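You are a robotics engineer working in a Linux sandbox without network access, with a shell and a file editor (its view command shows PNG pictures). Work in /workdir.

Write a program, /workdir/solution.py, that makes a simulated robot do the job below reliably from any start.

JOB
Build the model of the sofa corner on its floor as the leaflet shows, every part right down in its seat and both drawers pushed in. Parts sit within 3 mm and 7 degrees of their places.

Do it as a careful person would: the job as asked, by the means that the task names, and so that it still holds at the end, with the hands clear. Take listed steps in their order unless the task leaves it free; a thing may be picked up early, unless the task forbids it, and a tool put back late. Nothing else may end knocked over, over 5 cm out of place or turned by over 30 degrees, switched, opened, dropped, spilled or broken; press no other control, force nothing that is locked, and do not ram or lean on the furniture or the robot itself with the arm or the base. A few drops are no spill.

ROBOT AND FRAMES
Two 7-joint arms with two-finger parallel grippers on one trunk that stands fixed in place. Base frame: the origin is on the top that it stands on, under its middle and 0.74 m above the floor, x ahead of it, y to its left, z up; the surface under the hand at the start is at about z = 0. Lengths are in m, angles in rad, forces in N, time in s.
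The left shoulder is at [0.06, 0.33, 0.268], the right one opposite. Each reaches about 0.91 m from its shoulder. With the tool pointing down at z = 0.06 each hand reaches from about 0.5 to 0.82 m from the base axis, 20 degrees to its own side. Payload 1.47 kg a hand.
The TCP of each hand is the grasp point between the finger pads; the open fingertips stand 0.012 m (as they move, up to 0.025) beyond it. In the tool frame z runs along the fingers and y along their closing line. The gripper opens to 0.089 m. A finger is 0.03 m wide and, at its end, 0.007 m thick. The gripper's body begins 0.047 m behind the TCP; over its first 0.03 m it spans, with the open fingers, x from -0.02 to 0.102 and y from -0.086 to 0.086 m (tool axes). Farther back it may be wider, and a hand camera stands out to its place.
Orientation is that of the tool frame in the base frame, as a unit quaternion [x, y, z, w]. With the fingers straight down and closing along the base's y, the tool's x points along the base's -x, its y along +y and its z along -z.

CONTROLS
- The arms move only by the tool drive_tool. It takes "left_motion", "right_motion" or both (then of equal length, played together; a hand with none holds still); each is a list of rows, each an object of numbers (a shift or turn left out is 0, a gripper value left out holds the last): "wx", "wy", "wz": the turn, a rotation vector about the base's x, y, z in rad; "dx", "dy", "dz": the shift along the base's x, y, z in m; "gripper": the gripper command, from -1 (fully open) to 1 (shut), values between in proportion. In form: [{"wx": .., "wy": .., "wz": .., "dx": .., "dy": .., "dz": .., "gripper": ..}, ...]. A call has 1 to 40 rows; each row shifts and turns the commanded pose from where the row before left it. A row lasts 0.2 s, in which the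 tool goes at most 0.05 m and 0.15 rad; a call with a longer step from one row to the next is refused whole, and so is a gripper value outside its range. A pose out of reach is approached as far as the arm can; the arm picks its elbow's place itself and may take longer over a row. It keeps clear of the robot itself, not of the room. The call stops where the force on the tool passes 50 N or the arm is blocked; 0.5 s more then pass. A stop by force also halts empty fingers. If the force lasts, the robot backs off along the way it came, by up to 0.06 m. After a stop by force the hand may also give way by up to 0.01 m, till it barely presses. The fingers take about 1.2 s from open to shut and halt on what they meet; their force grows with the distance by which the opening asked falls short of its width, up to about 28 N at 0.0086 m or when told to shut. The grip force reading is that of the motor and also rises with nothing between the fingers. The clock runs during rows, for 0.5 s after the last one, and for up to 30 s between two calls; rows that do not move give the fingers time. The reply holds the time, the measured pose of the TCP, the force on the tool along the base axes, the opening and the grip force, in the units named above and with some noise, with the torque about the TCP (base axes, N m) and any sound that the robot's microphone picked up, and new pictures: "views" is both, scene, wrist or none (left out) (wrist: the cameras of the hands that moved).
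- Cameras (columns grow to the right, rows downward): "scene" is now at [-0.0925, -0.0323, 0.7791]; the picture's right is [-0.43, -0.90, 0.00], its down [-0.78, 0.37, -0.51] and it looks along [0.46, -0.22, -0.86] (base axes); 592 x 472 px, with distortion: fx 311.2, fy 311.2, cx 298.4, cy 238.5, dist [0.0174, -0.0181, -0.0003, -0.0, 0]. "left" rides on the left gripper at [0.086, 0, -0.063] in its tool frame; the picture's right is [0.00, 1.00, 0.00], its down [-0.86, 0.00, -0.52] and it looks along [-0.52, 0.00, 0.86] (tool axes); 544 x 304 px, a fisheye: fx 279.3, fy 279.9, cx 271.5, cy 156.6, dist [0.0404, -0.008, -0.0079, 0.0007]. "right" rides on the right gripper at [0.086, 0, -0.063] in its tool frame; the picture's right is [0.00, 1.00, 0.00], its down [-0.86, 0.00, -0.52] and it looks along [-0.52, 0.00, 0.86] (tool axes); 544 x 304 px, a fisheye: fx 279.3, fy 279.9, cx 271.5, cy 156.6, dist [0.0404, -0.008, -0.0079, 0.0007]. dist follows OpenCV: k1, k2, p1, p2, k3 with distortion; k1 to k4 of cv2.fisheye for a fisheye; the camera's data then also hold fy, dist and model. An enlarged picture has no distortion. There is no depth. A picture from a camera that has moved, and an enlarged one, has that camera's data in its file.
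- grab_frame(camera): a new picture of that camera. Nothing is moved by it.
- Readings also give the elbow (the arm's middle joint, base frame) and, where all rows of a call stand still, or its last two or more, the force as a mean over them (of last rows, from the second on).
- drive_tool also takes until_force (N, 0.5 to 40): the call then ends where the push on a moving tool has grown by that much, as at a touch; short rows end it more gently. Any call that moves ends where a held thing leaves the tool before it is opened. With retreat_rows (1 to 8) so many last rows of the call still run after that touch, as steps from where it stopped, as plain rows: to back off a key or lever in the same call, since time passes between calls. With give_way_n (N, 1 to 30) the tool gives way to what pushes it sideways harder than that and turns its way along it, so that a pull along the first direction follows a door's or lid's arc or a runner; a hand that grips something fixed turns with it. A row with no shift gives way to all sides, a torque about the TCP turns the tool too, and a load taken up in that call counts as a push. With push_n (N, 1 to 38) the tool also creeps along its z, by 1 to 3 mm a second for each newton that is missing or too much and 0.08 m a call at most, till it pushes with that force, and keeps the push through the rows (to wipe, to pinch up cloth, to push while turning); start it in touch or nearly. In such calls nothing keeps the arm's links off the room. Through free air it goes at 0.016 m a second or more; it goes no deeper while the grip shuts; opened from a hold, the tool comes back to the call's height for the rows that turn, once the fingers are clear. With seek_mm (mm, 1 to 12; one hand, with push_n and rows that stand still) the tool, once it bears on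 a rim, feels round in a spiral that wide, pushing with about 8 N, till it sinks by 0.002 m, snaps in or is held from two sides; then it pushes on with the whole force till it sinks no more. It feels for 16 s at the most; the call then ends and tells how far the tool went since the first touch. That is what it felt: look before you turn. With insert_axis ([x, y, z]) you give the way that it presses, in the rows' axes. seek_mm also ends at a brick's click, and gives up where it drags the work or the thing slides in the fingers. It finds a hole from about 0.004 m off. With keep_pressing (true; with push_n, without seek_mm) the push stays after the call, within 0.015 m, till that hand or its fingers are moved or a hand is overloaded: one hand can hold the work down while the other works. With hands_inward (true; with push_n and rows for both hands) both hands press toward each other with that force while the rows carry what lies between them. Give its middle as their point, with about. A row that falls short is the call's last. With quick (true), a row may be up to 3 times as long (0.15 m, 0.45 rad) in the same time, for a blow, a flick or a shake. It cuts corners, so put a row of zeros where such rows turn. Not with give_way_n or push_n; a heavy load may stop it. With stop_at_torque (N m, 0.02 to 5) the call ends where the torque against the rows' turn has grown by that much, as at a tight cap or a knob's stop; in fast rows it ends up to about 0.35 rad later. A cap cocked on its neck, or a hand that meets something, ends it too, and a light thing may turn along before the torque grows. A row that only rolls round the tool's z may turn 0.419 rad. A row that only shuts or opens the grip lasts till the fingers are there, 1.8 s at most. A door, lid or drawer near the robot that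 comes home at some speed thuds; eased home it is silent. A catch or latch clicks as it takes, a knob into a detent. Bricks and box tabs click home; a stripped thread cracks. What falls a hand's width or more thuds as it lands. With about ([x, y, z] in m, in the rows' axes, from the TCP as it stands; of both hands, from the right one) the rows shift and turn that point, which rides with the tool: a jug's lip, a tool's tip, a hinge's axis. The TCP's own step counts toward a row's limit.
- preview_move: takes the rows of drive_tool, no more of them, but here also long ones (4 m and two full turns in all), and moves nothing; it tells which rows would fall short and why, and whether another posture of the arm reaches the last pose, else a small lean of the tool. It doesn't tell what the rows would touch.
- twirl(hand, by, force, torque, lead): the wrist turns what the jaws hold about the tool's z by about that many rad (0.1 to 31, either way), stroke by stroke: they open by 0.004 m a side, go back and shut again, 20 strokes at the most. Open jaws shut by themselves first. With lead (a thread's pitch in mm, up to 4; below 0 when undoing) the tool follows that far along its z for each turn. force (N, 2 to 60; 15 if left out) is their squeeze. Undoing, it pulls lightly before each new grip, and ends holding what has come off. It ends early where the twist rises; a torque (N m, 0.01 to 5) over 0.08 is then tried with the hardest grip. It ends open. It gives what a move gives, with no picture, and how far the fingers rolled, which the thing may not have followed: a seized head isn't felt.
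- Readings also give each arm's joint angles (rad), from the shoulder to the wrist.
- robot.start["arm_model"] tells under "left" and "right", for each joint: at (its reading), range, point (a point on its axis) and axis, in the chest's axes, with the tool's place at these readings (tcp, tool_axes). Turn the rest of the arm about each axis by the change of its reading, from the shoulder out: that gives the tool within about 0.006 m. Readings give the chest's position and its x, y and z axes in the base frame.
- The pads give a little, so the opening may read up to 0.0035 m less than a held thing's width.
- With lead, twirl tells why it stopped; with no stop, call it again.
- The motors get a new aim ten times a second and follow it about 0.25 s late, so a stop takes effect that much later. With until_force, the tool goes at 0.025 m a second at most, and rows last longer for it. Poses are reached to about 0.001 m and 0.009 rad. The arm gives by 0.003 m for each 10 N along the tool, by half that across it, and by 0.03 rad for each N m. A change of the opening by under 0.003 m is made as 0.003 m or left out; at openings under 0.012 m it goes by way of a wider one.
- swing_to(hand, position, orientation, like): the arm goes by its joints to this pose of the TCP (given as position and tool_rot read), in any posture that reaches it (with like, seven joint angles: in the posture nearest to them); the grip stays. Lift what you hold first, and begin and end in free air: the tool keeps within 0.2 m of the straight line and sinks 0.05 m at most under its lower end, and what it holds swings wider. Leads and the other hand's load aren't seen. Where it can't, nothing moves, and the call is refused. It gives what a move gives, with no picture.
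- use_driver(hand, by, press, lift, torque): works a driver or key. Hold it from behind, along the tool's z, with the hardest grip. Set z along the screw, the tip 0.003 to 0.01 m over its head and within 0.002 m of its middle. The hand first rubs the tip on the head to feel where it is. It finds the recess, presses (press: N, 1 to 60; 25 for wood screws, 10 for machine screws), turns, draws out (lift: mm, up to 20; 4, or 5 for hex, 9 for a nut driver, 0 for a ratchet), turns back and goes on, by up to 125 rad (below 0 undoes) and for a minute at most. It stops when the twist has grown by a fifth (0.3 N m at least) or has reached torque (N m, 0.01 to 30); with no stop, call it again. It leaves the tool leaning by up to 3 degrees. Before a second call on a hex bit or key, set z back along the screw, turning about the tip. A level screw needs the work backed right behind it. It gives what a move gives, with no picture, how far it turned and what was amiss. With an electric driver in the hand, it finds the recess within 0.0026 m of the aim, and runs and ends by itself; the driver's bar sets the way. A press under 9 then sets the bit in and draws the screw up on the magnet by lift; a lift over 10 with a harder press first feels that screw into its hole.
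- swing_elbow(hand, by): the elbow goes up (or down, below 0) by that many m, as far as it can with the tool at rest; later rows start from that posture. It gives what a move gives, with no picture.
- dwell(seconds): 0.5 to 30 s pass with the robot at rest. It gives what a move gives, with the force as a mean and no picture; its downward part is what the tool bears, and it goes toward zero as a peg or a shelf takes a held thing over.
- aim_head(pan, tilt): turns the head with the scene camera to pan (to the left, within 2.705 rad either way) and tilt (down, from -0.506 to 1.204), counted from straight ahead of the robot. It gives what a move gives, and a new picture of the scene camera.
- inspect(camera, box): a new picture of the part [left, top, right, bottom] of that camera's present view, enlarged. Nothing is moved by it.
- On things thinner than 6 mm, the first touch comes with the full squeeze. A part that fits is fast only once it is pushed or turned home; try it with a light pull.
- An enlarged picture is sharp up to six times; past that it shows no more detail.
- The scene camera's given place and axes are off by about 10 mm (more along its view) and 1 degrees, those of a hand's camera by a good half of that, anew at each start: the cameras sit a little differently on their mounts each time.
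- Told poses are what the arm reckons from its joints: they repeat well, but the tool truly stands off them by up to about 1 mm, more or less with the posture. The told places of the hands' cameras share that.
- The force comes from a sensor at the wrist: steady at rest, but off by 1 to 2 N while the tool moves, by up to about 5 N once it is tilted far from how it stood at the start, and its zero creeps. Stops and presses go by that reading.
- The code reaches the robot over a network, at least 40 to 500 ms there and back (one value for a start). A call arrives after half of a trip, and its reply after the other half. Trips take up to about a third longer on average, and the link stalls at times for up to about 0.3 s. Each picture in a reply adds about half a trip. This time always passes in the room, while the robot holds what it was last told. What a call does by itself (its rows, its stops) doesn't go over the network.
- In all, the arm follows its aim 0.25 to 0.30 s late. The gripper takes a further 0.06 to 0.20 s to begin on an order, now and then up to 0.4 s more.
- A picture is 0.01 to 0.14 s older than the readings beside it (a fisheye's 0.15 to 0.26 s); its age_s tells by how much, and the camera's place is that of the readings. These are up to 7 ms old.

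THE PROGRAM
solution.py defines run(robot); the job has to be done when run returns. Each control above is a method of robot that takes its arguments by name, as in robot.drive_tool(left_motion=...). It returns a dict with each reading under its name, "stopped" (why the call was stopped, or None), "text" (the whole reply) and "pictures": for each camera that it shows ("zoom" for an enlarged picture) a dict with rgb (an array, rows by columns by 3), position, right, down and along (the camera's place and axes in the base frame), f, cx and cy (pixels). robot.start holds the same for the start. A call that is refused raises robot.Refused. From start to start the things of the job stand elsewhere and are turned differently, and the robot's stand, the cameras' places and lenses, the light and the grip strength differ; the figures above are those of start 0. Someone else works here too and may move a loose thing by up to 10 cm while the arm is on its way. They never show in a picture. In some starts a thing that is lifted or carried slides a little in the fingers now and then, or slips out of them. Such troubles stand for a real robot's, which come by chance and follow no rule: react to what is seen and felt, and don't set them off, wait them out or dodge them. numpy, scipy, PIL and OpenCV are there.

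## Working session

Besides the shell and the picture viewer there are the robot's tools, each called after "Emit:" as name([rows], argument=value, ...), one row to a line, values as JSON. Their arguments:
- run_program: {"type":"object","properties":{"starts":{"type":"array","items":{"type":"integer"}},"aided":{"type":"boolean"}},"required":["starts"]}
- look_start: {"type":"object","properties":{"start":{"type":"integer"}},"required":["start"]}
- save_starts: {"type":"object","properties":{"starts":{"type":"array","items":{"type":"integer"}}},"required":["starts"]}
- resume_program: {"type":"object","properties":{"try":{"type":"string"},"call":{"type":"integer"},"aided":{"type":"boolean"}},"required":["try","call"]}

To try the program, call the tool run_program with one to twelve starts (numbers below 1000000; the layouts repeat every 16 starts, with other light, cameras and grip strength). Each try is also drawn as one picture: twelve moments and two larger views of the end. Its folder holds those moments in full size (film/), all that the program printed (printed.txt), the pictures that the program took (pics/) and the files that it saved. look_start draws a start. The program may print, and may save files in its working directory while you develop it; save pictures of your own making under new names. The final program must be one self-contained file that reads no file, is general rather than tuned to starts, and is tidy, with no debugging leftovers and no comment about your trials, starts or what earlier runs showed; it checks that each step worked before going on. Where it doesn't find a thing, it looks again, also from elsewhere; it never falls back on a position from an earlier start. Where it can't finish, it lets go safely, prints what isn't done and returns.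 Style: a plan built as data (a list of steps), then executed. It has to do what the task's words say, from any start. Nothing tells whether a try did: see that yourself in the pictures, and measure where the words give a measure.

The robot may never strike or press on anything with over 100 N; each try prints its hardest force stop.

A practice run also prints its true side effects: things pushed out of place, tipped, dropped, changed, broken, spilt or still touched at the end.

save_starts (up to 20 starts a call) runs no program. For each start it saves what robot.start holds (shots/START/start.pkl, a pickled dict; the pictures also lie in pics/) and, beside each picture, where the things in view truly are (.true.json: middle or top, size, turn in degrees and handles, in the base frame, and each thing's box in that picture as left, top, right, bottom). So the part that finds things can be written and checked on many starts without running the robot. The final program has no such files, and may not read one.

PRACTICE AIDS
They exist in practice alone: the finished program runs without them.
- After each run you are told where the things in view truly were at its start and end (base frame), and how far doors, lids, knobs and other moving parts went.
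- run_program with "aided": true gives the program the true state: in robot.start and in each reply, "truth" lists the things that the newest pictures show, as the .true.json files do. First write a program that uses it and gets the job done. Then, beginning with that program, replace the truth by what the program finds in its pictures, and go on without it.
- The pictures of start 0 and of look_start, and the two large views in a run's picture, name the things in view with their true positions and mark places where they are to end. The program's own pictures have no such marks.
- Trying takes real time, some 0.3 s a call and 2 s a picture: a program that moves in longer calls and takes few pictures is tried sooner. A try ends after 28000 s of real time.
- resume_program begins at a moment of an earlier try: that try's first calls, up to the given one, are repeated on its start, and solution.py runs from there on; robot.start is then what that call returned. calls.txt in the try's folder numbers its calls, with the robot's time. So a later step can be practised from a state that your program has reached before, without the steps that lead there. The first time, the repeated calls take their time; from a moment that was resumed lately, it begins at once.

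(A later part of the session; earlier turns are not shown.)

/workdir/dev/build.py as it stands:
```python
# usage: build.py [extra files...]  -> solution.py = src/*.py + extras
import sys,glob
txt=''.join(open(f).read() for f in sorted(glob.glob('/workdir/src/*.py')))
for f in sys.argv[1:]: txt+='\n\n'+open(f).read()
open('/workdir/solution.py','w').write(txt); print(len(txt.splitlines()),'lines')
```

```bash
cd /workdir && python dev/build.py dev/x7.py && cat src/h_survey.py src/g_moves.py
```

```text
2183 lines


# ---------------------------------------------------------------------------
# Looking round the table
# ---------------------------------------------------------------------------

STOCK = {WINDOW: 1, BASE: 1, BACK: 1, SIDEBOARD: 1, LEG_RACK: 1, TOP: 1, PAD: 2, ARMREST: 2, DRAWER: 2,
         STAND: 1, VASE: 1, SHADE: 1, TRESTLE: 2, LEG: 4}
HEAD_TILT = 1.04
CALIBRATION_VIEWS = (((-110, -90, 220), -2.4), ((110, -80, 230), -0.3), ((-20, 60, 220), 1.8),     # place over the floor, yaw
                     ((90, 30, 130), 0.8), ((-90, 10, 130), -1.3), ((0, -90, 120), -2.6))


class Surveyor:
    """Finds out what stands where."""

    def __init__(self, rig, room, mover):
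        self.rig, self.room, self.mover = rig, room, mover

    def find_floor(self):
        """Find the floor and the leaflet behind it with the head camera."""
        self.mover.park_both()
        for pan in (0.0, -0.5, 0.5):
            view = self.rig.turn_head(pan, HEAD_TILT)
            guess = spot_floor(view, (0.35, 0), np.array([0.25, 0.55]), np.arange(0, 360, 3) * DEG)
            pose, found = sight_floor(self.rig.picture(apply(guess, FLOOR.shape.middle), 2.5), guess, 0.02, 4 * DEG)
            if found.match > 0.7:
                self.room.things.append(Thing(FLOOR, upright(*guess[:2, 3], 0, yaw_of(pose))))
                self.room.things.append(find_leaflet(view, self.room.floor.pose @ upright(0, 0.19), (0.2, 0.05))[0])
                self.room.add_wall(self.room.things[-1])
                return
        raise Trouble("the model's floor is not to be seen")

    def calibrate_hands(self):
        """Set both hand cameras right by views of the floor from several sides."""
        floor, height = self.room.floor, (0, UNKNOWN_HEIGHT)
        (left, front, _), (right, rear, _) = FLOOR.shape.low / MM, FLOOR.shape.high / MM
        unknown = list(carried(floor.pose, [block((-900, left), (-400, 400), height), block((right, 900), (-400, 400), height),
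                                            block((left, right), (rear, 400), height), block((left, right), (-400, front), height)]))
        self.room.fixtures += unknown
        for arm in sorted(self.rig.arms, key=lambda a: -norm(a.chain.foot - floor.middle)):
            side, views = np.sign(arm.chain.foot[1]), []
            for (x, y, z), yaw in CALIBRATION_VIEWS:
                for nearer, higher in ((0, 0), (50, 0), (-60, 0), (100, 0), (100, 50), (170, 50), (240, 50)):
                    place = apply(floor.pose, np.array((side * (x - nearer), y, z + higher)) * MM)
                    if self.mover.visit(arm, pointing_down(place, side * yaw)):
                        views.append(arm.wide_picture())
                        break
            fix, pose, misfits = calibrate(views, floor.pose)
            print(arm.name, len(views), np.round(np.array(misfits) * 1e3, 2))
            if len(misfits) < 3 or np.median(misfits) > 1 * MM:
                print(f"The {arm.name} hand's camera could not be set right; that hand stays idle.")
                continue
            arm.fix, floor.pose, arm.table_tint = fix, pose, table_tint(views, pose)
        del self.room.fixtures[-len(unknown):]

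    def calibrate_head(self):
        self.mover.park_both()
        floor, views, sightings = self.room.floor, [], []
        for pan in (0.4, 0.0, -0.4):
            self.rig.turn_head(pan + np.arctan2(floor.middle[1], floor.middle[0] + 0.1), HEAD_TILT)
            views.append(self.rig.picture(floor.middle, 3))
            pose, found = sight_floor(views[-1], floor.pose, 0.04, 4 * DEG)
            if found.match > 0.7:
                sightings.append((views[-1].told, inv(views[-1].T) @ pose))
        if sightings:
            self.rig.head_fix = solve_fix(sightings, floor.pose, np.array([0.01] * 3 + [0.015] * 3 + [1e-5] * 3))[0]
        self.rig.table_tint = table_tint(views, floor.pose)

    def robot_cover(self, looking=None):
        """The robot's own links, as they hide the table from the head or from this arm's hand."""
        blocks = list(TRUNK)
        for arm in self.rig.arms:
            links, hand = arm.chain.links(arm.q)[0], carried(arm.tool, hand_blocks(arm.gap))
            blocks += [*links[:4], hand[6]] if arm is looking else [*links, *hand]
        return as_cover(blocks)

    def head_views(self, places):
        self.mover.park_both()
        found, cover = [], self.robot_cover()
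        for place in places:
            if not self.rig.head.holds(self.rig.head.project(np.array(place)), 110) or not found:
                self.rig.turn_head(float(np.arctan2(place[1], place[0] + 0.1)), HEAD_TILT)
            view = self.rig.picture(np.array(place), 3)
            view.cover = cover
            found.append(Tinted(view, self.rig.table_tint))
        return found

    def hand_view(self, arm):
        view = arm.wide_picture()
        view.cover += self.robot_cover(arm)
        return Tinted(view, arm.table_tint)

    def views_all_round(self, offset=0.0):
        """Views of the whole table from the head and from both hands; offset shifts the hands' viewpoints."""
        middle = self.room.floor.middle
        found = self.head_views([(x, middle[1] + y, 0) for y in (0.45, 0.15, -0.15, -0.45) for x in (0.18, 0.48)])
        for arm in self.mover.working_arms:
            for count, bearing in enumerate(np.arange(-1.4, 1.41, 0.35) + offset):
                above = arm.chain.forward(arm.chain.poised(bearing))[0][0][:3, 3]
                if abs(above[1] - middle[1]) < KIT_REACH + 0.05 and above[1] * np.sign(arm.chain.foot[1]) > -0.1:
                    inward = pointing_down(above, bearing + np.pi + 0.35 * (-1) ** count, -0.1)
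                    outward = pointing_down(above, bearing, -0.2)
                    for tool in (inward, outward)[:2 - count % 2]:
                        if self.mover.visit(arm, tool):
                            found.append(self.hand_view(arm))
        return found

    def close_views(self, place, count, height=0.2):
        """Views of a place by the hands, from different sides."""
        found, sides = [], []
        for arm in sorted(self.mover.working_arms, key=lambda a: abs(norm((place - a.chain.foot)[:2]) - 0.4) + 0.1 * a.parked):
            bearing = np.arctan2(*(place - arm.chain.foot)[1::-1])
            for tilt, turn in itertools.product((0.0, 0.35), (0, 2.1, -2.1, 1.05, -1.05, 2.8, -2.8)):
                back = (height + 0.063) * np.tan(0.45 + tilt) - 0.086 - 0.063 * np.sin(tilt)
                tool = pointing_down(apply(upright(*place[:2], height, bearing + turn), (-back, 0, 0)), bearing + turn, tilt)
                side = unit(arm.camera(tool)[:3, 3] - place)
                if len(found) < count and all(side @ other < 0.93 for other in sides) and self.mover.visit(arm, tool):
                    found.append(self.hand_view(arm))
                    sides.append(side)
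        return found

    def face_model(self):
        middle = self.room.floor.middle
        self.rig.turn_head(float(np.arctan2(middle[1], middle[0] + 0.1)), HEAD_TILT - 0.05)

    def absent(self, tinted):
        """The loose things that these views should show and don't."""
        gone = []
        for thing in self.room.things:
            if thing.kind in STOCK and not thing.seated:
                contrasts = [c for c in (seen.contrast(thing, self.room.cover([thing])) for seen in tinted) if c is not None]
                if contrasts and max(contrasts) < 0.25:
                    say("faint", thing.kind.name, (thing.middle * 1e3).round(), np.array(contrasts))
                gone += [thing] * bool(contrasts and max(contrasts) < 0.06)
        return gone

    def keep_watch(self, arm):
        """Follow the leaflet with the head, and tell which things round the hand have been moved."""
        leaflet = self.room.of(LEAFLET)[0]
        view = self.rig.picture(leaflet.middle, 1.3)
        view.cover = self.robot_cover()
        stayed, result = find_leaflet(view, leaflet.pose, (0, 0))
        moved, rival = find_leaflet(view, leaflet.pose, (0.1, 0.1)) if result.match < 0.7 else (stayed, result)
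        say("leaflet", (stayed.middle - leaflet.middle) * 1e3, result.match, result.seen, result.evidence, "rival", (moved.middle - leaflet.middle) * 1e3, rival.match, rival.evidence)
        show("head", view, [moved])
        if rival.evidence > max(result.evidence, 0) + 0.15:
            leaflet.pose = moved.pose
        seen = self.hand_view(arm)
        show("wide", seen.view, [x for x in self.room.things if x.kind in STOCK and not x.seated][::-1])
        return self.absent([seen])

    def settle_doubt(self, thing):
        """Tell the front of a part from its back by a closer look."""
        merit, seen = appraise(thing, self.close_views(thing.middle, 3, 0.17), self.room.cover([thing]), 5 * MM)
        say("doubt", thing.kind.name, merit, yaw_of(seen.pose @ inv(thing.pose)) / DEG, seen.doubt)
        thing.pose, thing.doubt = seen.pose if merit > 0.3 else thing.pose, False

    def seen_at(self, thing, views):
        """The thing as these views show it near its pose, or None where they don't; and how much of it they take in."""
        found, result = refit_freely(thing, views, self.room.cover([thing]), (2 * MM, 0.03), (2, 1.3, 1, 0.8))
        say("seen at", thing.kind.name, result.x * 1e3, result.match, result.seen)
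        return found if result.match > 0.6 else None, result.seen

    def look_again(self, lost, seat):
        """Find a part that has gone missing: in its seat, round where it was last known to be, or anywhere."""
        self.room.things.remove(lost)
        place = lost.middle * (1, 1, 0.5)
        tinted = self.close_views(place, 3)
        for thing in self.absent(tinted):
            self.room.things.remove(thing)
        if norm(seat[:3, 3] - lost.pose[:3, 3]) < 0.06:
            thing, _ = self.seen_at(Thing(lost.kind, seat), [seen.view for seen in tinted])
            self.room.things += [thing] * bool(thing)
        self.add_missing(tinted, True)
        for k, t in enumerate(tinted):
            show("again", t.view, [x for x in self.room.things if x.kind in STOCK and not x.seated][::-1])
        self.take_stock(tinted, True)

    def missing(self):
        return {kind: count - len(self.room.of(kind)) for kind, count in STOCK.items() if count > len(self.room.of(kind))}

    def add_missing(self, tinted, fallen):
        for kind, count in self.missing().items():
            for thing in discover(kind, count, tinted, self.room, fallen):
                say("found", kind.name, thing.middle * 1e3, thing.pose[2, :3], yaw_of(thing.pose) / DEG, thing.info)
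                if kind is WINDOW and not self.room.of(WINDOW_RACK):
                    self.room.things.append(Thing(WINDOW_RACK, thing.pose @ inv(WINDOW.rests[0])))

    def take_stock(self, tinted=(), fallen=False):
        """Find all parts of the kit, looking again from elsewhere for those not seen at first."""
        for offset in (0.0, 0.17):
            if self.missing():
                tinted = [*tinted, *self.views_all_round(offset)]
                self.face_model()
                self.add_missing(tinted, fallen)
        self.room.fence()


# ---------------------------------------------------------------------------
# What stands on the table, and the arms' ways through it
# ---------------------------------------------------------------------------

TABLE = block((-500, 1500), (-1500, 1500), (-100, 0))
UNKNOWN_HEIGHT = 160    # mm: how tall things are taken to be until they are known
UPWARD, ACROSS, DOWNWARD = slice(0, 7), slice(6, 31), slice(30, 37)


def pointing_down(position, yaw, tilt=0.0):
    """A tool frame whose camera looks toward yaw; tilt raises its view."""
    return upright(*position, yaw) @ frame(turn=(0, -tilt, 0)) @ DOWN


def ways(foot, start, goal):
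    """Paths from one tool frame to another, cheapest first: up, round the arm's foot at one height, and down."""
    along = np.r_[np.zeros(6), np.linspace(0, 1, 25), np.ones(6)]
    ends = np.array([start[:3, 3], goal[:3, 3]]) - foot
    bearing = np.interp(along, (0, 1), np.arctan2(ends[:, 1], ends[:, 0]))
    radius = np.interp(along, (0, 1), norm(ends[:, :2], axis=1))
    short = yaw_of(goal @ inv(start))
    options = []
    for turn in (short, short - np.copysign(2 * np.pi, short)):
        rest = turn_of(upright(0, 0, 0, -turn) @ goal @ inv(start))
        turns = Rotation.from_rotvec(np.outer(along, turn * UP)) * Rotation.from_rotvec(np.outer(along, rest))
        path = np.tile(np.eye(4), (len(along), 1, 1))
        path[:, :3, :3] = turns.as_matrix() @ start[:3, :3]
        low, high = np.sort(ends[:, 2])
        levels = [(low + rise, 0.1 - rise / 4) for rise in (0, 0.03, 0.06, 0.11) if low + rise < high - 0.02]
        levels += [(high + rise, rise) for rise in (0, 0.025, 0.05, 0.09, 0.14, 0.21)]
        for (level, rise), bulge in itertools.product(levels, (0, 0.08, -0.08, 0.16)):
            r = radius + bulge * np.sqrt(np.abs(np.sin(np.pi * along)))
            z = np.interp(np.arange(len(along)), (0, 6, 30, 36), (ends[0, 2], level, level, ends[1, 2]))
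            path[:, :3, 3] = foot + np.c_[r * np.cos(bearing), r * np.sin(bearing), z]
            options.append((rise + 0.6 * abs(bulge) + 0.04 * abs(turn), path.copy()))
    return np.array([path for _, path in sorted(options, key=lambda option: option[0])])


class Room:
    """The things known to be on the table, and the blocks of what is only to be kept clear of."""

    def __init__(self, rig):
        self.things, self.bounds, self.fixtures = [], [], [TABLE, *TRUNK]
        self.fixtures += [capsule(arm.chain.foot, arm.chain.points[0], 0.058) for arm in rig.arms]
        self.wall, self.sides = 1500, (0, 0)

    def of(self, kind):
        return [thing for thing in self.things if thing.kind is kind]

    def loose(self, kind):
        return [thing for thing in self.of(kind) if not thing.seated]

    @property
    def floor(self):
        return self.of(FLOOR)[0]

    def blocks(self, without=()):
        return [*self.fixtures, *self.bounds, *(b for t in self.things if t not in without for b in t.blocks)]

    def fence(self):
        """Keep clear of the wall, and of whatever stands to either side of the known things."""
        across = np.vstack([thing.corners for thing in self.things if not thing.seated])[:, 1] / MM
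        self.sides = min(self.sides[0], across.min() - 65), max(self.sides[1], across.max() + 65)
        self.bounds = []
        for side in (-1500, self.sides[0]), (self.sides[1], 1500):
            self.bounds += [block((-100, self.wall), side, (0, UNKNOWN_HEIGHT)), block((self.wall - 150, self.wall), side, (0, 280))]

    def add_wall(self, leaflet):
        self.wall = apply(leaflet.pose, (0, 0.175, 0))[0] / MM
        self.fixtures.append(block((self.wall, 1500), (-1500, 1500), (0, 1500)))

    def cover(self, without=()):
        return [(t.kind.shape, t.pose) for t in self.things if t not in without]


class Mover:
    """Plans and makes the arms' moves. One arm works while the other is parked."""

    def __init__(self, rig, room):
        self.rig, self.room = rig, room

    def robot_blocks(self, arm):
        """The parked arm, and this one's own column."""
        other = self.rig.other(arm)
        parked = np.vstack([other.chain.links(other.parking)[0],
                            carried(other.chain.forward(other.parking)[0][0], hand_blocks(OPEN))])
        parked[:, 4, 0] += 0.01
        return [*parked, capsule(arm.chain.foot + 0.07 * UP, arm.chain.points[0], 0.066)]

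    def obstacles(self, arm, without=()):
        return [*self.room.blocks(without), *self.robot_blocks(arm)]

    def arm_room(self, arm, q, obstacles):
        """The least of the links' clearance and of the joints' leeway (0.1 rad counting as 0.01 m)."""
        flat = q.reshape(-1, 7)
        links = clearance(arm.chain.links(flat)[:, 4:], obstacles) - 0.004
        return np.minimum(links, 0.1 * (arm.chain.leeway(flat) - 0.03)).reshape(q.shape[:-1])

    def routes(self, arm, start, q, goal, gap=OPEN, load=None):
        """The open paths to a tool frame with their last postures. load is a thing and its pose in the tool frame."""
        obstacles = self.obstacles(arm, load[:1] if load else ())
        paths = ways(arm.chain.foot, start, goal)
        aside = np.minimum(*(norm(paths[..., :2, 3] - end[:2, 3], axis=2) for end in (start, goal)))
        need = np.full(aside.shape, 1 * MM)
        need[:, ACROSS] = np.minimum(3 * MM + 0.3 * aside[:, ACROSS], 12 * MM)
        room = clearance(carried(paths, hand_blocks(gap)), obstacles) - need
        room[:, :6] -= np.minimum(room[:, :1] - 1 * MM, 0)
        if load:
            cargo = carried(paths[:, 6:] @ load[1], load[0].kind.bulk)
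            room[:, 6:] = np.minimum(room[:, 6:], clearance(cargo, obstacles) - need[:, 6:])
        paths = paths[room.min(1) >= 0]
        if not len(paths):
            return []
        postures, miss = arm.chain.follow(paths, q)
        room = self.arm_room(arm, postures, obstacles)
        good = (miss < 1 * MM) & (room[:, -1] >= 0) & (room.min(1) >= np.minimum(room[:, 0] - 2 * MM, 0))
        return list(zip(paths[good], postures[good, -1]))

    def go(self, arm, goal, gap=OPEN, load=None):
        """Bring the tool to a frame; False if there is no way."""
        self.park(self.rig.other(arm))
        for path, _ in self.routes(arm, arm.aim, arm.q, goal, gap, load)[:6]:
            if arm.can_follow(path[1:]):
                stopped = arm.drive(path[UPWARD], path[ACROSS], path[DOWNWARD], rest=2, pace=0.03 if load else 0.045,
                                    grip=None if load else gap)
                if stopped:
                    raise Trouble(f"the {arm.name} arm was stopped: {stopped}")
                return True
        return False

    def rise(self, arm):
        """Bring the empty hand up to where it can swing."""
        high = arm.chain.forward(arm.chain.above(arm.aim))[0][0]
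        climb = high[2, 3] - arm.aim[2, 3]
        if climb < 0.02:
            return
        if norm((arm.aim[:3, 3] - arm.chain.foot)[:2]) > 0.3 and arm.can_follow([raised(arm.aim, climb)]):
            arm.drive(raised(arm.aim, climb), rest=0)
        elif not self.go(arm, high, arm.gap):
            arm.drive(raised(shifted(arm.aim, -0.06 * arm.aim[:3, 2]), 0.08), rest=0)

    def approaches(self, arm, goal, gap):
        """The routes to a tool frame from the poised posture above it."""
        above = arm.chain.above(goal)
        return self.routes(arm, arm.chain.forward(above)[0][0], above, goal, gap)

    def visit(self, arm, goal, gap=OPEN):
        """Bring the empty hand to a tool frame from a fresh posture above it; False if there is no way."""
        if not self.approaches(arm, goal, gap):
            return False
        self.park(self.rig.other(arm))
        self.rise(arm)
        arm.swing(arm.chain.above(goal))
        return self.go(arm, goal, gap)

    def line(self, arm, start, q, goal):
        """The posture at the end of a straight move, or None if the arm can't make it."""
        path = np.array(paced([start, goal], 0.02))
        postures, miss = arm.chain.follow(path[None], q)
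        return postures[0, -1] if miss[0] < 1 * MM and self.arm_room(arm, postures, self.obstacles(arm)).min() >= 0 else None

    def park(self, arm):
        if not arm.parked:
            self.rise(arm)
            arm.swing(arm.parking)
            arm.parked = True

    def park_both(self):
        """Park first the arm that has less far to go."""
        for arm in sorted(self.rig.arms, key=lambda a: abs(a.q[0] - a.parking[0])):
            self.park(arm)

    @property
    def working_arms(self):
        return [arm for arm in self.rig.arms if arm.table_tint is not None]
```

```bash
cd /workdir && cat src/i_grasp.py src/d_parts.py
```

```text
# ---------------------------------------------------------------------------
# Choosing the hand, the grasp and the way for carrying a part
# ---------------------------------------------------------------------------

PAD_HALF, PAD_LENGTH = 15 * MM, 30 * MM
STEEPEST = 62 * DEG
MARGINS = {9 * MM: 0.0, 5 * MM: 0.15, 2.5 * MM: 0.5}      # how far each finger stands off the part, and the cost
LEAST_ROOM = 1.4 * MM


@dataclass
class Holds:
    """Ways to hold a part: tool frames in its frame, with the width gripped, the cost and a number for each orientation."""
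    frames: np.ndarray
    widths: np.ndarray
    costs: np.ndarray
    groups: np.ndarray


@functools.cache
def holds_of(kind):
    found, group = [], 0
    for rank, (axis, *ranges) in enumerate(kind.grips):
        low, high = np.array(ranges).T * MM
        width, size = high[axis] - low[axis], (high - low) * (np.arange(3) != axis)
        cells = np.clip(size // MM, 1, 40).astype(int)
        face = (np.indices(cells).reshape(3, -1).T + 0.5) / cells * size - size / 2
        area = np.prod(np.delete(size, axis))
        for sign, angle in itertools.product((1,) if kind.turns == ROUND else BOTH, np.arange(0, 360, 15) * DEG):
            y = sign * np.eye(3)[axis]
            z = Rotation.from_rotvec(angle * y).apply(np.roll(y, 1))
            turn = np.c_[np.cross(y, z), y, z]
            across, _, along = (face @ turn).T
            spacing = max(4 * MM, across.max() / 10)
            shift, tip = grid((min(across.max() + 9 * MM, 0.05), spacing), (14 * MM, 2 * MM)).T
            tip = tip + 18 * MM - np.abs(size @ np.abs(z)) / 2
            touch = (np.abs(across - shift[:, None]) < PAD_HALF) & (np.abs(along - tip[:, None] + PAD_LENGTH / 2) < PAD_LENGTH / 2)
            share = touch.mean(1) * area / min(area, 420e-6)
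            middle = touch @ face / np.maximum(touch.sum(1, keepdims=True), 1)
            lever = norm((middle + (low + high) / 2 - kind.shape.middle)[:, :2], axis=1)
            cost = 1.5 * np.clip(1 - share, 0, 1) + lever / 0.04 + 0.4 * np.abs(middle @ turn[:, 0] - shift) / PAD_HALF + 0.4 * rank
            cost += 0.2 * np.abs(tip - middle @ z - 9 * MM) / PAD_LENGTH
            frames = np.tile(frame(turn=turn), (len(tip), 1, 1))
            frames[:, :3, 3] = (low + high) / 2 + np.outer(shift, turn[:, 0]) + np.outer(tip - fingertip(width), z)
            good = touch.mean(1) > min(0.5, 45e-6 / area)
            for gap in (width + 2 * MM, width + 10 * MM):
                good &= clearance(carried(frames, hand_blocks(gap)), kind.blocks, 2 * MM) > 0.4 * MM
            good &= clearance(carried(frames, hand_blocks(width)[6:]), kind.blocks, 6 * MM) > 5 * MM
            found.append((frames[good], np.full(good.sum(), width), cost[good], np.full(good.sum(), group)))
            group += 1
    return Holds(*map(np.concatenate, zip(*found)))


def spins(turns):
    count = 24 if turns == ROUND else turns
    return np.array([upright(0, 0, 0, 2 * np.pi * k / count) for k in range(count)])


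def hand_room(tools, gaps, obstacles):
    """The least clearance of the hand at these frames, with the fingers at any of the gaps."""
    return np.min([clearance(carried(tools, hand_blocks(gap)), obstacles, 8 * MM) for gap in gaps], 0)


def stances(tools, widths, usable, obstacles):
    """The cost of standing at each tool frame (a row for each hold), and the best opening of the fingers there."""
    tilt = np.arccos(np.clip(-tools[..., 2, 2], -1, 1))
    usable = usable[:, None] & (tilt < STEEPEST) & (np.abs(tools[..., 2, 1]) < 0.15)
    costs, openings = np.full(usable.shape, np.inf), np.zeros(usable.shape)
    for width in np.unique(widths):
        these = usable & (widths == width)[:, None]
        height, shut = hand_room(tools[these], [width], [TABLE]), hand_room(tools[these], [width], obstacles)
        for margin, price in MARGINS.items():
            gap = min(width + 2 * margin, OPEN)
            room = np.minimum(shut, hand_room(tools[these], [gap], obstacles))
            cost = price + 1.2 * (1 - room / (8 * MM)) ** 2 + 0.6 * np.clip(1 - height / (4 * MM), 0, 1) + 1.2 * tilt[these]
            cost[np.minimum(room, height) < LEAST_ROOM] = np.inf
            openings[these] = np.where(cost < costs[these], gap, openings[these])
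            costs[these] = np.minimum(cost, costs[these])
    return costs, openings


@functools.cache
def regrips(kind):
    """For each way that a part can rest, how many carries it takes to stand it up."""
    holds = holds_of(kind)
    suits = np.array([np.isfinite(stances(rest @ holds.frames[:, None], holds.widths, holds.costs < np.inf, [TABLE])[0][:, 0])
                      for rest in kind.rests])
    return shortest_path((suits[:, None] & suits).any(2), unweighted=True, indices=0)


@dataclass
class Target:
    """Where a part is to go: its pose, the way of its last straight move, and in how many turns it may stand there."""
    pose: np.ndarray
    turns: int
    entry: np.ndarray


@dataclass
class Carry:
    arm: Arm
    thing: Thing
    width: float
    spin: np.ndarray        # how a round thing is taken to be turned where it stands
    hold: np.ndarray        # the tool in the thing's frame
    opening: float
    look: float             # how far above the grasp the hand stops to look
    landing: np.ndarray     # the thing's pose at the end
    standoff: np.ndarray    # from there to where the carrying ends
    release: float
    names: tuple            # of its two ends, so that one that fails is not tried again
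    origin: np.ndarray = None   # where the thing was taken from

    @property
    def grasp(self):
        return self.thing.pose @ self.spin @ self.hold


class Planner:
    def __init__(self, room, mover):
        self.room, self.mover = room, mover
        self.barred = set()

    def reach_costs(self, arm, tools, costs, openings, groups):
        """The costs of these stances with what is awkward in them for this arm, and its last joint's angle."""
        costs, obstacles = costs.copy(), self.mover.obstacles(arm)
        for gap in np.unique(openings[np.isfinite(costs)]):
            these = np.isfinite(costs) & (openings == gap)
            costs[these] += np.where(hand_room(tools[these], [gap], self.mover.robot_blocks(arm)) > 2 * MM, 0, np.inf)
        result, roll = np.full(costs.shape, np.inf), np.zeros(costs.shape)
        cells = [(rows, rows[costs[rows, column].argmin()], column) for rows in (np.flatnonzero(groups == g) for g in np.unique(groups))
                 for column in range(costs.shape[1]) if np.isfinite(costs[rows, column]).any()]
        if cells:
            goals = np.array([tools[row, column] for _, row, column in cells])
            q, miss = arm.chain.solve(goals, arm.chain.above(goals), 14)
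            room = self.mover.arm_room(arm, q, obstacles)
            reach = norm(arm.chain.forward(q)[1][:, 4] - arm.chain.points[0], axis=1)
            cost = np.clip(1 - room / 0.02, 0, 1) + np.clip(reach - 0.5, 0, 1) / 0.2 + 0.1 * np.abs(q[:, 6]) + 0.15 * arm.parked
            for (rows, _, column), c, angle in zip(cells, np.where((miss < 1 * MM) & (room >= 0), cost, np.inf), q[:, 6]):
                result[rows, column], roll[rows, column] = c, angle
        return costs + result, roll

    def standoff(self, thing, target):
        """The shortest step back from the target that leaves the thing clear of everything."""
        obstacles = self.room.blocks([thing])
        for more in np.arange(8, 120, 4) * MM:
            step = -target.entry - more * unit(target.entry)
            if clearance(carried(shifted(target.pose, step), thing.kind.bulk), obstacles) > 6 * MM:
                break
        return step

    def options(self, thing, target):
        """The grasps that suit both ends, best first."""
        holds, obstacles = holds_of(thing.kind), self.room.blocks([thing])[1:]
        ends, usable = [], np.ones(len(holds.costs), bool)
        for pose, turns in ((thing.pose, ROUND if thing.kind.turns == ROUND else 1), (target.pose, target.turns)):
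            tools = pose @ spins(turns) @ holds.frames[:, None]
            costs, openings = stances(tools, holds.widths, usable, obstacles)
            usable = np.isfinite(costs).any(1)
            ends.append((tools, costs, openings, spins(turns)))
        (picks, pick_costs, openings, pick_spins), (places, place_costs, releases, place_spins) = ends
        pick_costs[~usable] = np.inf
        place_costs += 1.0 * np.clip(places[..., :3, 0] @ unit(target.entry) * (target.entry[2] == 0), 0, 1)
        standoff, found = self.standoff(thing, target), []
        for arm in self.mover.working_arms:
            pick, pick_roll = self.reach_costs(arm, picks, pick_costs, openings, holds.groups)
            place, place_roll = self.reach_costs(arm, places, place_costs, releases, holds.groups)
            for group in np.unique(holds.groups[usable]):
                rows = np.flatnonzero(usable & (holds.groups == group))
                total = ((holds.costs[:, None] + pick)[rows, :, None] + place[rows, None]
                         + 0.1 * np.abs(pick_roll[rows, :, None] - place_roll[rows, None]))
                for i, j in np.argwhere(np.isfinite(total).any(0)):
                    found.append((total[:, i, j].min(), arm, group, rows[total[:, i, j].argmin()], i, j))
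        for cost, arm, group, row, i, j in sorted(found, key=lambda option: option[0]):
            names = [(arm, holds.widths[row], *(np.round(tool[:3].ravel() * 6))) for tool in (picks[row, i], places[row, j])]
            yield Carry(arm, thing, holds.widths[row], pick_spins[i], holds.frames[row], openings[row, i], 0.0,
                        target.pose @ place_spins[j], standoff, releases[row, j], ((thing, *names[0]), names[1]))

    def carry(self, thing, target, tries=14):
        """A way to take the thing to the target in one grasp, or None."""
        barred = set()
        for carry in self.options(thing, target):
            if (barred | self.barred).isdisjoint(carry.names):
                q = self.reach_grasp(carry)
                if q is not None and self.reach_landing(carry, q):
                    return carry
                barred.add(carry.names[q is not None])
                if len(barred) >= tries:
                    break
        return None

    def reach_grasp(self, carry):
        """The arm's posture at the grasp if it gets there, by way of a halt above it."""
        arm, grasp = carry.arm, carry.grasp
        tips = apply(grasp, (0, 0, fingertip(carry.opening)))[2]
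        for above in (0.035, 0.06, 0.02, 0.1):
            carry.look = carry.thing.corners[:, 2].max() + above - tips
            for _, q in self.mover.approaches(arm, raised(grasp, carry.look), carry.opening)[:1]:
                return self.mover.line(arm, raised(grasp, carry.look), q, grasp)
        return None

    def reach_landing(self, carry, q):
        place = carry.landing @ carry.hold
        hover = shifted(place, carry.standoff)
        routes = self.mover.routes(carry.arm, carry.grasp, q, hover, carry.width, (carry.thing, inv(carry.hold)))
        return any(self.mover.line(carry.arm, hover, q, place) is not None for _, q in routes[:2])

    def free_places(self, thing, rest, near):
        """Targets on the bare table with room round them, those near a point first."""
        spots = grid((0.24, 0.03), (0.6, 0.03), (0, 1)) + (0.34, 0, 0)
        radius = norm((apply(rest, thing.kind.shape.corners))[:, :2], axis=1).max()
        room = clearance(capsule(spots, spots + 0.15 * UP, radius)[:, None], self.room.blocks([thing])[1:], 0.06)
        cost = norm(spots - near, axis=1) + 6 * (0.06 - room)
        chosen = []
        for spot in spots[np.argsort(cost)][:(room > 0.015).sum()]:
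            if len(chosen) < 5 and all(norm(spot - other) > 0.1 for other in chosen):
                chosen.append(spot)
                for yaw in (0,) if spins_freely(Thing(thing.kind, rest)) else np.array((-90, 0, 90, 180)) * DEG:
                    yield Target(upright(*spot, yaw) @ rest, ROUND if spins_freely(Thing(thing.kind, rest)) else 1, -2 * MM * UP)

    def could_go_on(self, thing, place, target):
        """Whether the thing could be taken to the target from another place."""
        pose, thing.pose = thing.pose, place.pose
        try:
            return self.carry(thing, target, 4) is not None
        finally:
            thing.pose = pose

    def detour(self, thing, target):
        """A carry to a free place, upright or on the way to that, from which the target is easier to reach; or None."""
        rests, steps = thing.kind.rests, regrips(thing.kind)
        present = steps[np.argmax([rest[2, :3] @ thing.pose[2, :3] for rest in rests])]
        between = np.array([0.42, np.clip((thing.middle[1] + target.pose[1, 3]) / 2, -0.2, 0.2), 0])
        for level in range(max(int(min(present, 9)) - 1, 0), int(min(present, 9)) + 1):
            fallback = None
            for place in (p for k in np.flatnonzero(steps == level) for p in self.free_places(thing, rests[k], between)):
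                carry = self.carry(thing, place, 4)
                if carry and (level > 1 or self.could_go_on(thing, place, target)):
                    return carry
                fallback = fallback or carry
            if fallback:
                return fallback
        return None


# ---------------------------------------------------------------------------
# The kit (mm). Each part has its origin in the middle of its underside,
# x to the right and y to the back as it stands in the model.
# ---------------------------------------------------------------------------

X, Y, Z = range(3)
ROUND = 0

# Colours as they differ from the table's: log red/green, log green/blue, log brightness.
BEECH, YELLOW, BRASS = (0.08, 0.10, -0.15), (0.03, 0.80, 0.0), (0.11, 0.44, -0.2)
GREY, BLUE, DARK, BLACK = (-0.07, -0.14, 0.1), (-0.2, -0.3, 0.1), (-0.05, -0.22, -0.9), (0.0, -0.07, -1.3)
GREEN, TEAL, BROWN = (-0.32, -0.06, 0.0), (-0.45, -0.16, -0.6), (0.11, -0.05, -0.55)


@dataclass(eq=False)
class Kind:
    name: str
    shape: Shape
    colours: tuple = ()
    grips: tuple = ()       # (closing axis, x, y and z range of what the pads can bear on)
    turns: int = 1          # in how many ways it can be turned on the spot and look the same
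    falls: tuple = ()       # the sides that it readily comes to lie on
    perches: tuple = ()     # other sides that it can stand on
    mirrors: bool = False   # its sides mirror the table, so only upper faces show its colour

    def __post_init__(self):
        self.blocks = np.array([block(*np.c_[s.corners.min(0), s.corners.max(0)] / MM) for s in self.shape.solids])
        self.bulk = block(*np.c_[self.shape.low, self.shape.high] / MM)[None]
        self.rests = [np.eye(4)] + [self.lying_on(side) for side in (*self.falls, *self.perches)]

    def lying_on(self, side):
        """Its pose on the table, with that side down and its middle over the origin."""
        planes = ConvexHull(self.shape.corners).equations
        nearness = planes[:, :3] @ side / -(planes[:, :3] @ self.shape.middle + planes[:, 3])
        down = unit(planes[nearness > nearness.max() * (1 - 1e-6), :3].mean(0))
        T = frame(turn=Rotation.align_vectors([-UP], [down])[0].as_matrix())
        return shifted(T, -np.r_[apply(T, self.shape.middle)[:2], apply(T, self.shape.corners)[:, 2].min()])


@dataclass(eq=False)
class Thing:
    kind: Kind
    pose: np.ndarray
    seated: bool = False
    doubt: bool = False     # its front and back were not clearly told apart

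    @property
    def middle(self):
        return apply(self.pose, self.kind.shape.middle)

    @property
    def corners(self):
        return apply(self.pose, self.kind.shape.corners)

    @property
    def blocks(self):
        return carried(self.pose, self.kind.blocks)

    @property
    def coloured(self):
        """For each solid, the corners of what shows the part's colour."""
        clouds = [apply(self.pose, solid.corners) for solid in self.kind.shape.solids]
        return [c[c[:, 2] > c[:, 2].max() - 1 * MM] for c in clouds] if self.kind.mirrors else clouds


def cushion(name, size, axes, holes, **more):
    flat = [span(length - 6, middle) for length, middle in zip(size, (0, 0, size[2] / 2))]
    whole = [span(size[0]), span(size[1]), (0, size[2])]
    grips = [(axis, *flat[:axis], whole[axis], *flat[axis + 1:]) for axis in axes]
    return Kind(name, Shape([box(*whole, rounded=4)], holes), [YELLOW], grips, **more)


def pin(x, y, foot, top, radius=3.0):
    return turned([(foot, radius), (top - 2, radius), (top, radius - 1.3)], x, y, 16)


def sockets(*places):
    return [circle(x, y, 0, 3.4, 12)[::-1] for x, y in places]


def on_front(outline):
    """An outline drawn on a level face, stood up so that it faces the front."""
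    return np.array(outline)[:, [0, 2, 1]]


FRONT, REAR, LEFT, RIGHT, HEAD = (0, -1, 0), (0, 1, 0), (-1, 0, 0), (1, 0, 0), (0, 0, 1)
BASE_PINS = [(s * x, y) for s in BOTH for x, y in ((14.7, -8.2), (50.7, -8.2), (75.2, -19.2), (75.2, 2.8), (55, 21.2))]
BUTTONS = [on_front(circle(6.43 * k, z, -7.35, 1.95, 8)) for k in range(-9, 10, 2) for z in (24.9, 38.9)]

FLOOR = Kind("floor", Shape(
    [box((-150, 210), (-140, 80), (0, 30), outlined=False)],
    [circle(66 * i, 17 * j, 30, 4.45, 16) for i in BOTH for j in BOTH]
    + [rectangle(32 * i, -94, 30, 12.65, 48.6) for i in BOTH]
    + [rectangle(0, 66, 30, 200.9, 12.75), rectangle(152, 26, 30, 100.8, 40.7), circle(-120, 22, 30, 16.3)]))
LANDMARKS = Shape(FLOOR.shape.solids, FLOOR.shape.holes, [rectangle(30, -30, 30, 360, 220), rectangle(-1.4, -50, 30.4, 187, 164.2)])
LEG = Kind("leg", Shape([turned([(0, 3.2), (1, 4.15), (10.6, 4.15)]), turned([(10.6, 4.4), (21.5, 6.5), (32.4, 6.5)]),
                         pin(0, 0, 32.4, 39, 3.5)]),
           [BEECH], [(X, span(13), span(4), (21.5, 32.4))], ROUND, falls=[FRONT])
BASE = Kind("base", Shape([box(span(167.8), span(57.8), (0, 16), rounded=3)] + [pin(x, y, 16, 23.8) for x, y in BASE_PINS],
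                          sockets(*itertools.product((-66, 66), (-17, 17)))),
            [YELLOW], [(Y, span(162), span(57.8), (2.5, 13.5))], perches=[HEAD, LEFT, RIGHT])
PAD = cushion("pad", (63.8, 40.8, 13.9), (X, Y), sockets((-18, 0), (18, 0)), turns=2, falls=[HEAD], perches=[FRONT, REAR])
BACK = cushion("back", (167.8, 14.7, 50), (Y, Z), BUTTONS + sockets((-55, 0), (55, 0)),
               falls=[FRONT, REAR], perches=[LEFT, RIGHT])
ARMREST = cushion("armrest", (16.9, 40.8, 32.2), (X, Y, Z), sockets((0, -11), (0, 11)),
                  turns=2, falls=[RIGHT], perches=[FRONT, REAR, HEAD])
TRESTLE = Kind("trestle", Shape([box(span(12), span(48), (0, 12.5)), box(span(12), span(48), (34, 41.4)), pin(0, 0, 41.4, 50)]
                                + [box(span(12), span(4.9, 21.55 * s), (12.5, 34)) for s in BOTH]),
               [GREY], [(Y, span(12), span(48), (0, 41.4)), (X, span(12), span(48), (34, 41.4))], 2,
               falls=[RIGHT], perches=[FRONT], mirrors=True)
TOP = Kind("table top", Shape([box(span(103.7), span(53.6), (0, 8.5))]),
           [GREEN], [(Y, span(103.7), span(53.6), (0, 8.5))], 2)
STAND = Kind("lamp stand", Shape([turned([(0, 16), (11.5, 16)], creases=True), turned([(82, 5.9), (100, 5.9)], creases=True),
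                                  turned([(11.5, 11), (64, 6)], outlined=False), turned([(64, 6), (82, 4.5)], outlined=False),
                                  pin(0, 0, 100, 112)]),
             [BRASS], [(X, span(11.8), span(4), (82, 100)), (X, span(32), span(4), (0, 11.5))], ROUND, falls=[FRONT])
SHADE = Kind("lampshade", Shape([turned([(0, 18), (27, 17.1)], creases=True)], sockets((0, 0))),
             [GREY], [(X, span(35.5), span(4), (0, 27))], ROUND, falls=[FRONT, HEAD])
SIDEBOARD = Kind("sideboard", Shape([Solid(rectangle(0, 0, 0, 97.4, 37.4) + rectangle(0, 0, 1.3, 100, 40) + rectangle(0, 0, 77.4, 100, 40))],
                                    [circle(26, 0, 77.4, 7.5)] + [on_front(rectangle(24 * s, 56.5, -20, 44, 21)) for s in BOTH]),
                 [DARK, BLACK], [(Y, span(100), span(40), (0, 77.4)), (Z, span(100), span(40), (0, 77.4))],
                 falls=[FRONT, REAR], perches=[LEFT, RIGHT])
VASE = Kind("vase", Shape([turned([(0, 6.7), (8.2, 6.7)]), turned([(8.2, 7), (13.6, 9.5), (23.8, 9.5), (30.5, 4.7)]),
                           turned([(30.5, 4.7), (36.8, 5.85)], creases=True)]),
            [TEAL], [(X, span(19), span(4), (13.6, 23.8))], ROUND, falls=[FRONT])
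DRAWER = Kind("drawer", Shape([Solid([corner for y, less in ((-11, 0), (22, 0), (24, 4))
                                      for corner in on_front(rectangle(0, 9.85, y, 42.8 - less, 19.7 - less))]),
                               box(span(12), (-24, -11), (4.5, 15.3))]),
              [DARK], [(X, span(12), (-24, -11), (4.5, 15.3)), (X, span(42.8), (-11, 24), (0, 19.7)),
                       (Z, span(12), (-24, -11), (4.5, 15.3)), (Z, span(42.8), (-11, 24), (0, 19.7))], perches=[LEFT, RIGHT, REAR])
WINDOW = Kind("window", Shape([box(span(200), span(12), (0, 139))]),
              [GREY, BLUE], [(Y, span(200), span(12), (0, 139))], 2, perches=[FRONT])
WINDOW.rests[0] = upright(0, 0, 6.5 * MM)

WINDOW_RACK = Kind("window rack", Shape([box(span(220), span(40), (0, 16))]), [BROWN], turns=2)
LEG_RACK = Kind("leg rack", Shape([box(span(160), span(40), (0, 16))], [circle(20 * k, 0, 16, 4.9, 12) for k in (-3, -1, 1, 3)]),
                [BROWN], turns=2)
LEAFLET = Kind("leaflet", Shape([Solid([(210 * s, y + t, z) for s in BOTH for y, z in ((0, 0), (151, 262)) for t in (0, 4)], False)]))
LEAFLET.blocks = np.vstack([carried(frame(turn=(-30 * DEG, 0, 0)), [block(span(424), (-2, 6), (0, 306))]),
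                            [block(span(424), (-22, 175), (0, 12)), block(span(300), (80, 175), (0, 140))]])
```

Emit:
run_program(starts=[0,2,4,9])

```text
start 0: the program ran to its end; ended at 1617 s after 1123 calls; force stops 0; side effects: none; picture: runs/022_start0/film.png
truly, at the start (base frame, m): model sofa leg middle [0.103, -0.178, 0.02], turned -41.0 degrees; model sofa leg middle [0.363, -0.011, 0.02], turned -155.0 degrees; model sofa leg middle [0.365, 0.296, 0.02], turned -65.0 degrees; model sofa leg middle [0.581, 0.06, 0.02], turned -95.0 degrees; model sofa base middle [0.294, 0.036, 0.012], turned -88.0 degrees; model seat pad middle [0.435, 0.094, 0.007], turned -94.0 degrees; model armrest middle [0.161, 0.176, 0.016], turned -69.0 degrees; model seat pad middle [0.44, 0.01, 0.007], turned -35.0 degrees; model armrest middle [0.265, 0.18, 0.016], turned -81.0 degrees; model sofa back middle [0.452, -0.23, 0.025], turned -90.0 degrees; model table trestle middle [0.134, -0.47, 0.025], turned -86.0 degrees; model table trestle middle [0.209, -0.496, 0.025], turned -58.0 degrees; model table top middle [0.13, -0.715, 0.005], turned -74.0 degrees; model lamp stand middle [0.374, -0.65, 0.056], turned 41.0 degrees; model lampshade middle [0.143, -0.549, 0.014], turned 105.0 degrees; model sideboard middle [0.328, -0.55, 0.039], turned 128.0 degrees
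truly, at the end (base frame, m): model sofa leg middle [0.358, -0.286, 0.039], turned -42.0 degrees; model sofa leg middle [0.324, -0.154, 0.039], turned -125.0 degrees; model sofa leg middle [0.357, -0.154, 0.039], turned -134.0 degrees; model sofa leg middle [0.323, -0.286, 0.039], turned -109.0 degrees; model sofa base middle [0.341, -0.221, 0.064], turned -90.0 degrees; model seat pad middle [0.332, -0.254, 0.075], turned -90.0 degrees; model armrest middle [0.332, -0.146, 0.084], turned -90.0 degrees; model seat pad middle [0.332, -0.188, 0.075], turned -90.0 degrees; model armrest middle [0.332, -0.295, 0.084], turned -90.0 degrees; model sofa back middle [0.362, -0.221, 0.093], turned -90.0 degrees; model table trestle middle [0.246, -0.252, 0.045], turned 90.0 degrees; model table trestle middle [0.246, -0.188, 0.045], turned 91.0 degrees; model table top middle [0.246, -0.219, 0.067], turned 90.0 degrees; model lamp stand middle [0.362, -0.099, 0.076], turned 131.0 degrees; model lampshade middle [0.362, -0.099, 0.134], turned -150.0 degrees; model sideboard middle [0.366, -0.372, 0.059], turned -90.0 degrees
left 5 [0.22 0.81 0.18 0.09 0.32]
right 5 [0.15 0.07 0.16 0.15 0.1 ]
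vase: the vase can't be taken as it was seen.
vase: the vase can't be taken as it was seen.
vase: the vase can't be taken as it was seen.
vase: the vase can't be taken as it was seen.
vase: the vase can't be taken as it was seen.
vase: the vase can't be taken as it was seen.
vase: the vase can't be taken as it was seen.
vase: the vase can't be taken as it was seen.
vase: the vase can't be taken as it was seen.
vase: the vase can't be taken as it was seen.
vase: the vase can't be taken as it was seen.
vase: the vase can't be taken as it was seen.
Stopped: the vase could not be put in its seat.
1136 s
Not done: vase, left drawer, right drawer, window.

start 2: the program ran to its end; ended at 932 s after 646 calls; force stops 0; side effects: none; picture: runs/022_start2/film.png
truly, at the start (base frame, m): model sofa leg middle [0.078, 0.147, 0.02], turned 157.0 degrees; model sofa leg middle [0.338, 0.259, 0.02], turned 160.0 degrees; model sofa leg middle [0.388, 0.183, 0.02], turned 52.0 degrees; model sofa leg middle [0.326, 0.184, 0.02], turned -147.0 degrees; model sofa base middle [0.3, 0.032, 0.012], turned -88.0 degrees; model seat pad middle [0.382, -0.023, 0.007], turned -175.0 degrees; model armrest middle [0.153, -0.075, 0.016], turned -153.0 degrees; model seat pad middle [0.549, 0.0, 0.007], turned 9.0 degrees; model armrest middle [0.397, 0.045, 0.016], turned -106.0 degrees; model sofa back middle [0.552, 0.144, 0.025], turned -161.0 degrees; model table trestle middle [0.116, -0.428, 0.025], turned -94.0 degrees; model table trestle middle [0.215, -0.559, 0.025], turned -123.0 degrees; model table top middle [0.11, -0.51, 0.005], turned -135.0 degrees; model lamp stand middle [0.59, -0.668, 0.056], turned 77.0 degrees; model lampshade middle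 [0.163, -0.623, 0.014], turned -169.0 degrees; model sideboard middle [0.344, -0.514, 0.039], turned -28.0 degrees
truly, at the end (base frame, m): model sofa leg middle [0.358, -0.153, 0.039], turned 73.0 degrees; model sofa leg middle [0.358, -0.286, 0.039], turned 134.0 degrees; model sofa leg middle [0.323, -0.154, 0.039], turned 23.0 degrees; model sofa leg middle [0.324, -0.286, 0.039], turned 168.0 degrees; model sofa base middle [0.341, -0.219, 0.064], turned -90.0 degrees; model seat pad middle [0.333, -0.186, 0.075], turned -90.0 degrees; model armrest middle [0.332, -0.144, 0.084], turned -90.0 degrees; model seat pad middle [0.333, -0.253, 0.075], turned -90.0 degrees; model armrest middle [0.333, -0.295, 0.084], turned -90.0 degrees; model sofa back middle [0.362, -0.218, 0.093], turned -90.0 degrees; model table trestle middle [0.246, -0.252, 0.045], turned 90.0 degrees; model table trestle middle [0.246, -0.188, 0.045], turned -90.0 degrees; model table top middle [0.247, -0.219, 0.067], turned 90.0 degrees; model lamp stand middle [0.363, -0.099, 0.076], turned 168.0 degrees; model lampshade middle [0.363, -0.099, 0.134], turned -65.0 degrees; model sideboard middle [0.366, -0.372, 0.059], turned -90.0 degrees
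left 5 [0.2  0.36 0.15 0.45 0.11]
right 6 [0.51 0.28 0.27 0.12 0.35 0.32]
sideboard: the sideboard is not where it was seen.
695 s
The model is built.

start 4: the program ran to its end; ended at 1661 s after 979 calls; force stops 0; side effects: none; picture: runs/022_start4/film.png
truly, at the start (base frame, m): model sofa leg middle [0.425, 0.297, 0.02], turned 161.0 degrees; model sofa leg middle [0.332, 0.465, 0.02], turned -76.0 degrees; model sofa leg middle [0.435, 0.361, 0.02], turned -34.0 degrees; model sofa leg middle [0.161, 0.322, 0.02], turned -122.0 degrees; model sofa base middle [0.318, 0.351, 0.012], turned -103.0 degrees; model seat pad middle [0.206, 0.516, 0.007], turned 77.0 degrees; model armrest middle [0.29, 0.507, 0.016], turned 122.0 degrees; model seat pad middle [0.133, 0.204, 0.007], turned -151.0 degrees; model armrest middle [0.473, 0.117, 0.016], turned 160.0 degrees; model sofa back middle [0.508, 0.452, 0.025], turned 88.0 degrees; model table trestle middle [0.153, -0.095, 0.025], turned -75.0 degrees; model table trestle middle [0.208, -0.25, 0.025], turned -94.0 degrees; model table top middle [0.069, -0.144, 0.005], turned 99.0 degrees; model lamp stand middle [0.234, -0.205, 0.056], turned -166.0 degrees; model lampshade middle [0.361, -0.447, 0.014], turned -4.0 degrees; model sideboard middle [0.477, -0.032, 0.039], turned 89.0 degrees
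truly, at the end (base frame, m): model sofa leg middle [0.324, 0.014, 0.039], turned 132.0 degrees; model sofa leg middle [0.357, 0.014, 0.039], turned -151.0 degrees; model sofa leg middle [0.324, 0.146, 0.039], turned -63.0 degrees; model sofa leg middle [0.357, 0.146, 0.039], turned -137.0 degrees; model sofa base middle [0.341, 0.08, 0.064], turned -90.0 degrees; model seat pad middle [0.334, 0.113, 0.075], turned 90.0 degrees; model armrest middle [0.333, 0.005, 0.084], turned 90.0 degrees; model seat pad middle [0.333, 0.048, 0.075], turned 89.0 degrees; model armrest middle [0.333, 0.155, 0.084], turned 90.0 degrees; model sofa back middle [0.363, 0.08, 0.093], turned -90.0 degrees; model table trestle middle [0.246, 0.112, 0.045], turned -90.0 degrees; model table trestle middle [0.246, 0.048, 0.045], turned 90.0 degrees; model table top middle [0.246, 0.079, 0.067], turned 90.0 degrees; model lamp stand middle [0.362, 0.2, 0.076], turned -121.0 degrees; model lampshade middle [0.363, 0.201, 0.134], turned 73.0 degrees; model sideboard middle [0.367, -0.072, 0.059], turned -90.0 degrees
right 6 [0.15 0.22 0.31 0.18 0.19 0.28]
left 5 [0.27 0.24 0.35 0.13 0.31]
rear left leg: the left hand can't deliver the leg that way.
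sofa base: the base slipped out of the fingers.
right seat pad: the right hand can't take the pad that way.
right seat pad: the right hand can't take the pad that way.
vase: the vase was in the way of the fingers.
vase: the vase was in the way of the fingers.
vase: the vase was in the way of the fingers.
vase: the vase was in the way of the fingers.
vase: the vase was in the way of the fingers.
vase: the vase was in the way of the fingers.
vase: the vase was in the way of the fingers.
vase: the vase was in the way of the fingers.
vase: the vase was in the way of the fingers.
vase: the vase was in the way of the fingers.
vase: the vase was in the way of the fingers.
vase: the vase was in the way of the fingers.
Stopped: the vase could not be put in its seat.
1017 s
Not done: vase, left drawer, right drawer, window.

start 9: the program ran to its end; ended at 1191 s after 765 calls; force stops 0; side effects: none; picture: runs/022_start9/film.png
truly, at the start (base frame, m): model sofa leg middle [0.329, 0.267, 0.02], turned 59.0 degrees; model sofa leg middle [0.42, 0.169, 0.02], turned -47.0 degrees; model sofa leg middle [0.562, -0.009, 0.02], turned 165.0 degrees; model sofa base middle [0.308, 0.044, 0.012], turned -94.0 degrees; model seat pad middle [0.391, 0.004, 0.007], turned -101.0 degrees; model armrest middle [0.561, 0.049, 0.016], turned -137.0 degrees; model seat pad middle [0.438, 0.246, 0.007], turned -152.0 degrees; model armrest middle [0.392, 0.089, 0.016], turned 70.0 degrees; model sofa back middle [0.469, 0.037, 0.025], turned -89.0 degrees; model table trestle middle [0.279, -0.457, 0.025], turned -95.0 degrees; model table trestle middle [0.259, -0.531, 0.025], turned -80.0 degrees; model table top middle [0.072, -0.54, 0.005], turned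 -60.0 degrees; model lamp stand middle [0.245, -0.687, 0.056], turned 173.0 degrees; model lampshade middle [0.213, -0.583, 0.014], turned -74.0 degrees; model sideboard middle [0.39, -0.513, 0.039], turned -90.0 degrees; model drawer middle [0.571, -0.602, 0.01], turned 32.0 degrees
truly, at the end (base frame, m): model sofa leg middle [0.357, -0.286, 0.039], turned 44.0 degrees; model sofa leg middle [0.323, -0.154, 0.039], turned -78.0 degrees; model sofa leg middle [0.324, -0.286, 0.039], turned 90.0 degrees; model sofa base middle [0.34, -0.22, 0.064], turned -90.0 degrees; model seat pad middle [0.332, -0.188, 0.075], turned -90.0 degrees; model armrest middle [0.332, -0.295, 0.084], turned 90.0 degrees; model seat pad middle [0.333, -0.253, 0.075], turned 90.0 degrees; model armrest middle [0.332, -0.146, 0.084], turned 90.0 degrees; model sofa back middle [0.362, -0.221, 0.093], turned -90.0 degrees; model table trestle middle [0.246, -0.188, 0.045], turned -90.0 degrees; model table trestle middle [0.246, -0.252, 0.045], turned 90.0 degrees; model table top middle [0.245, -0.219, 0.067], turned 90.0 degrees; model lamp stand middle [0.362, -0.1, 0.076], turned -113.0 degrees; model lampshade middle [0.362, -0.1, 0.134], turned 15.0 degrees; model sideboard middle [0.366, -0.372, 0.059], turned -90.0 degrees; model drawer middle [0.358, -0.347, 0.076], turned -90.0 degrees
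left 5 [0.25 0.25 0.25 0.11 0.27]
right 6 [0.94 0.66 0.42 0.26 0.29 0.17]
right seat pad: the pad could not be gripped.
right seat pad: the pad is not where it was seen.
right seat pad: the pad slipped out of the fingers.
sideboard: the sideboard slipped out of the fingers.
sideboard: the sideboard slipped out of the fingers.
841 s
The model is built.
```

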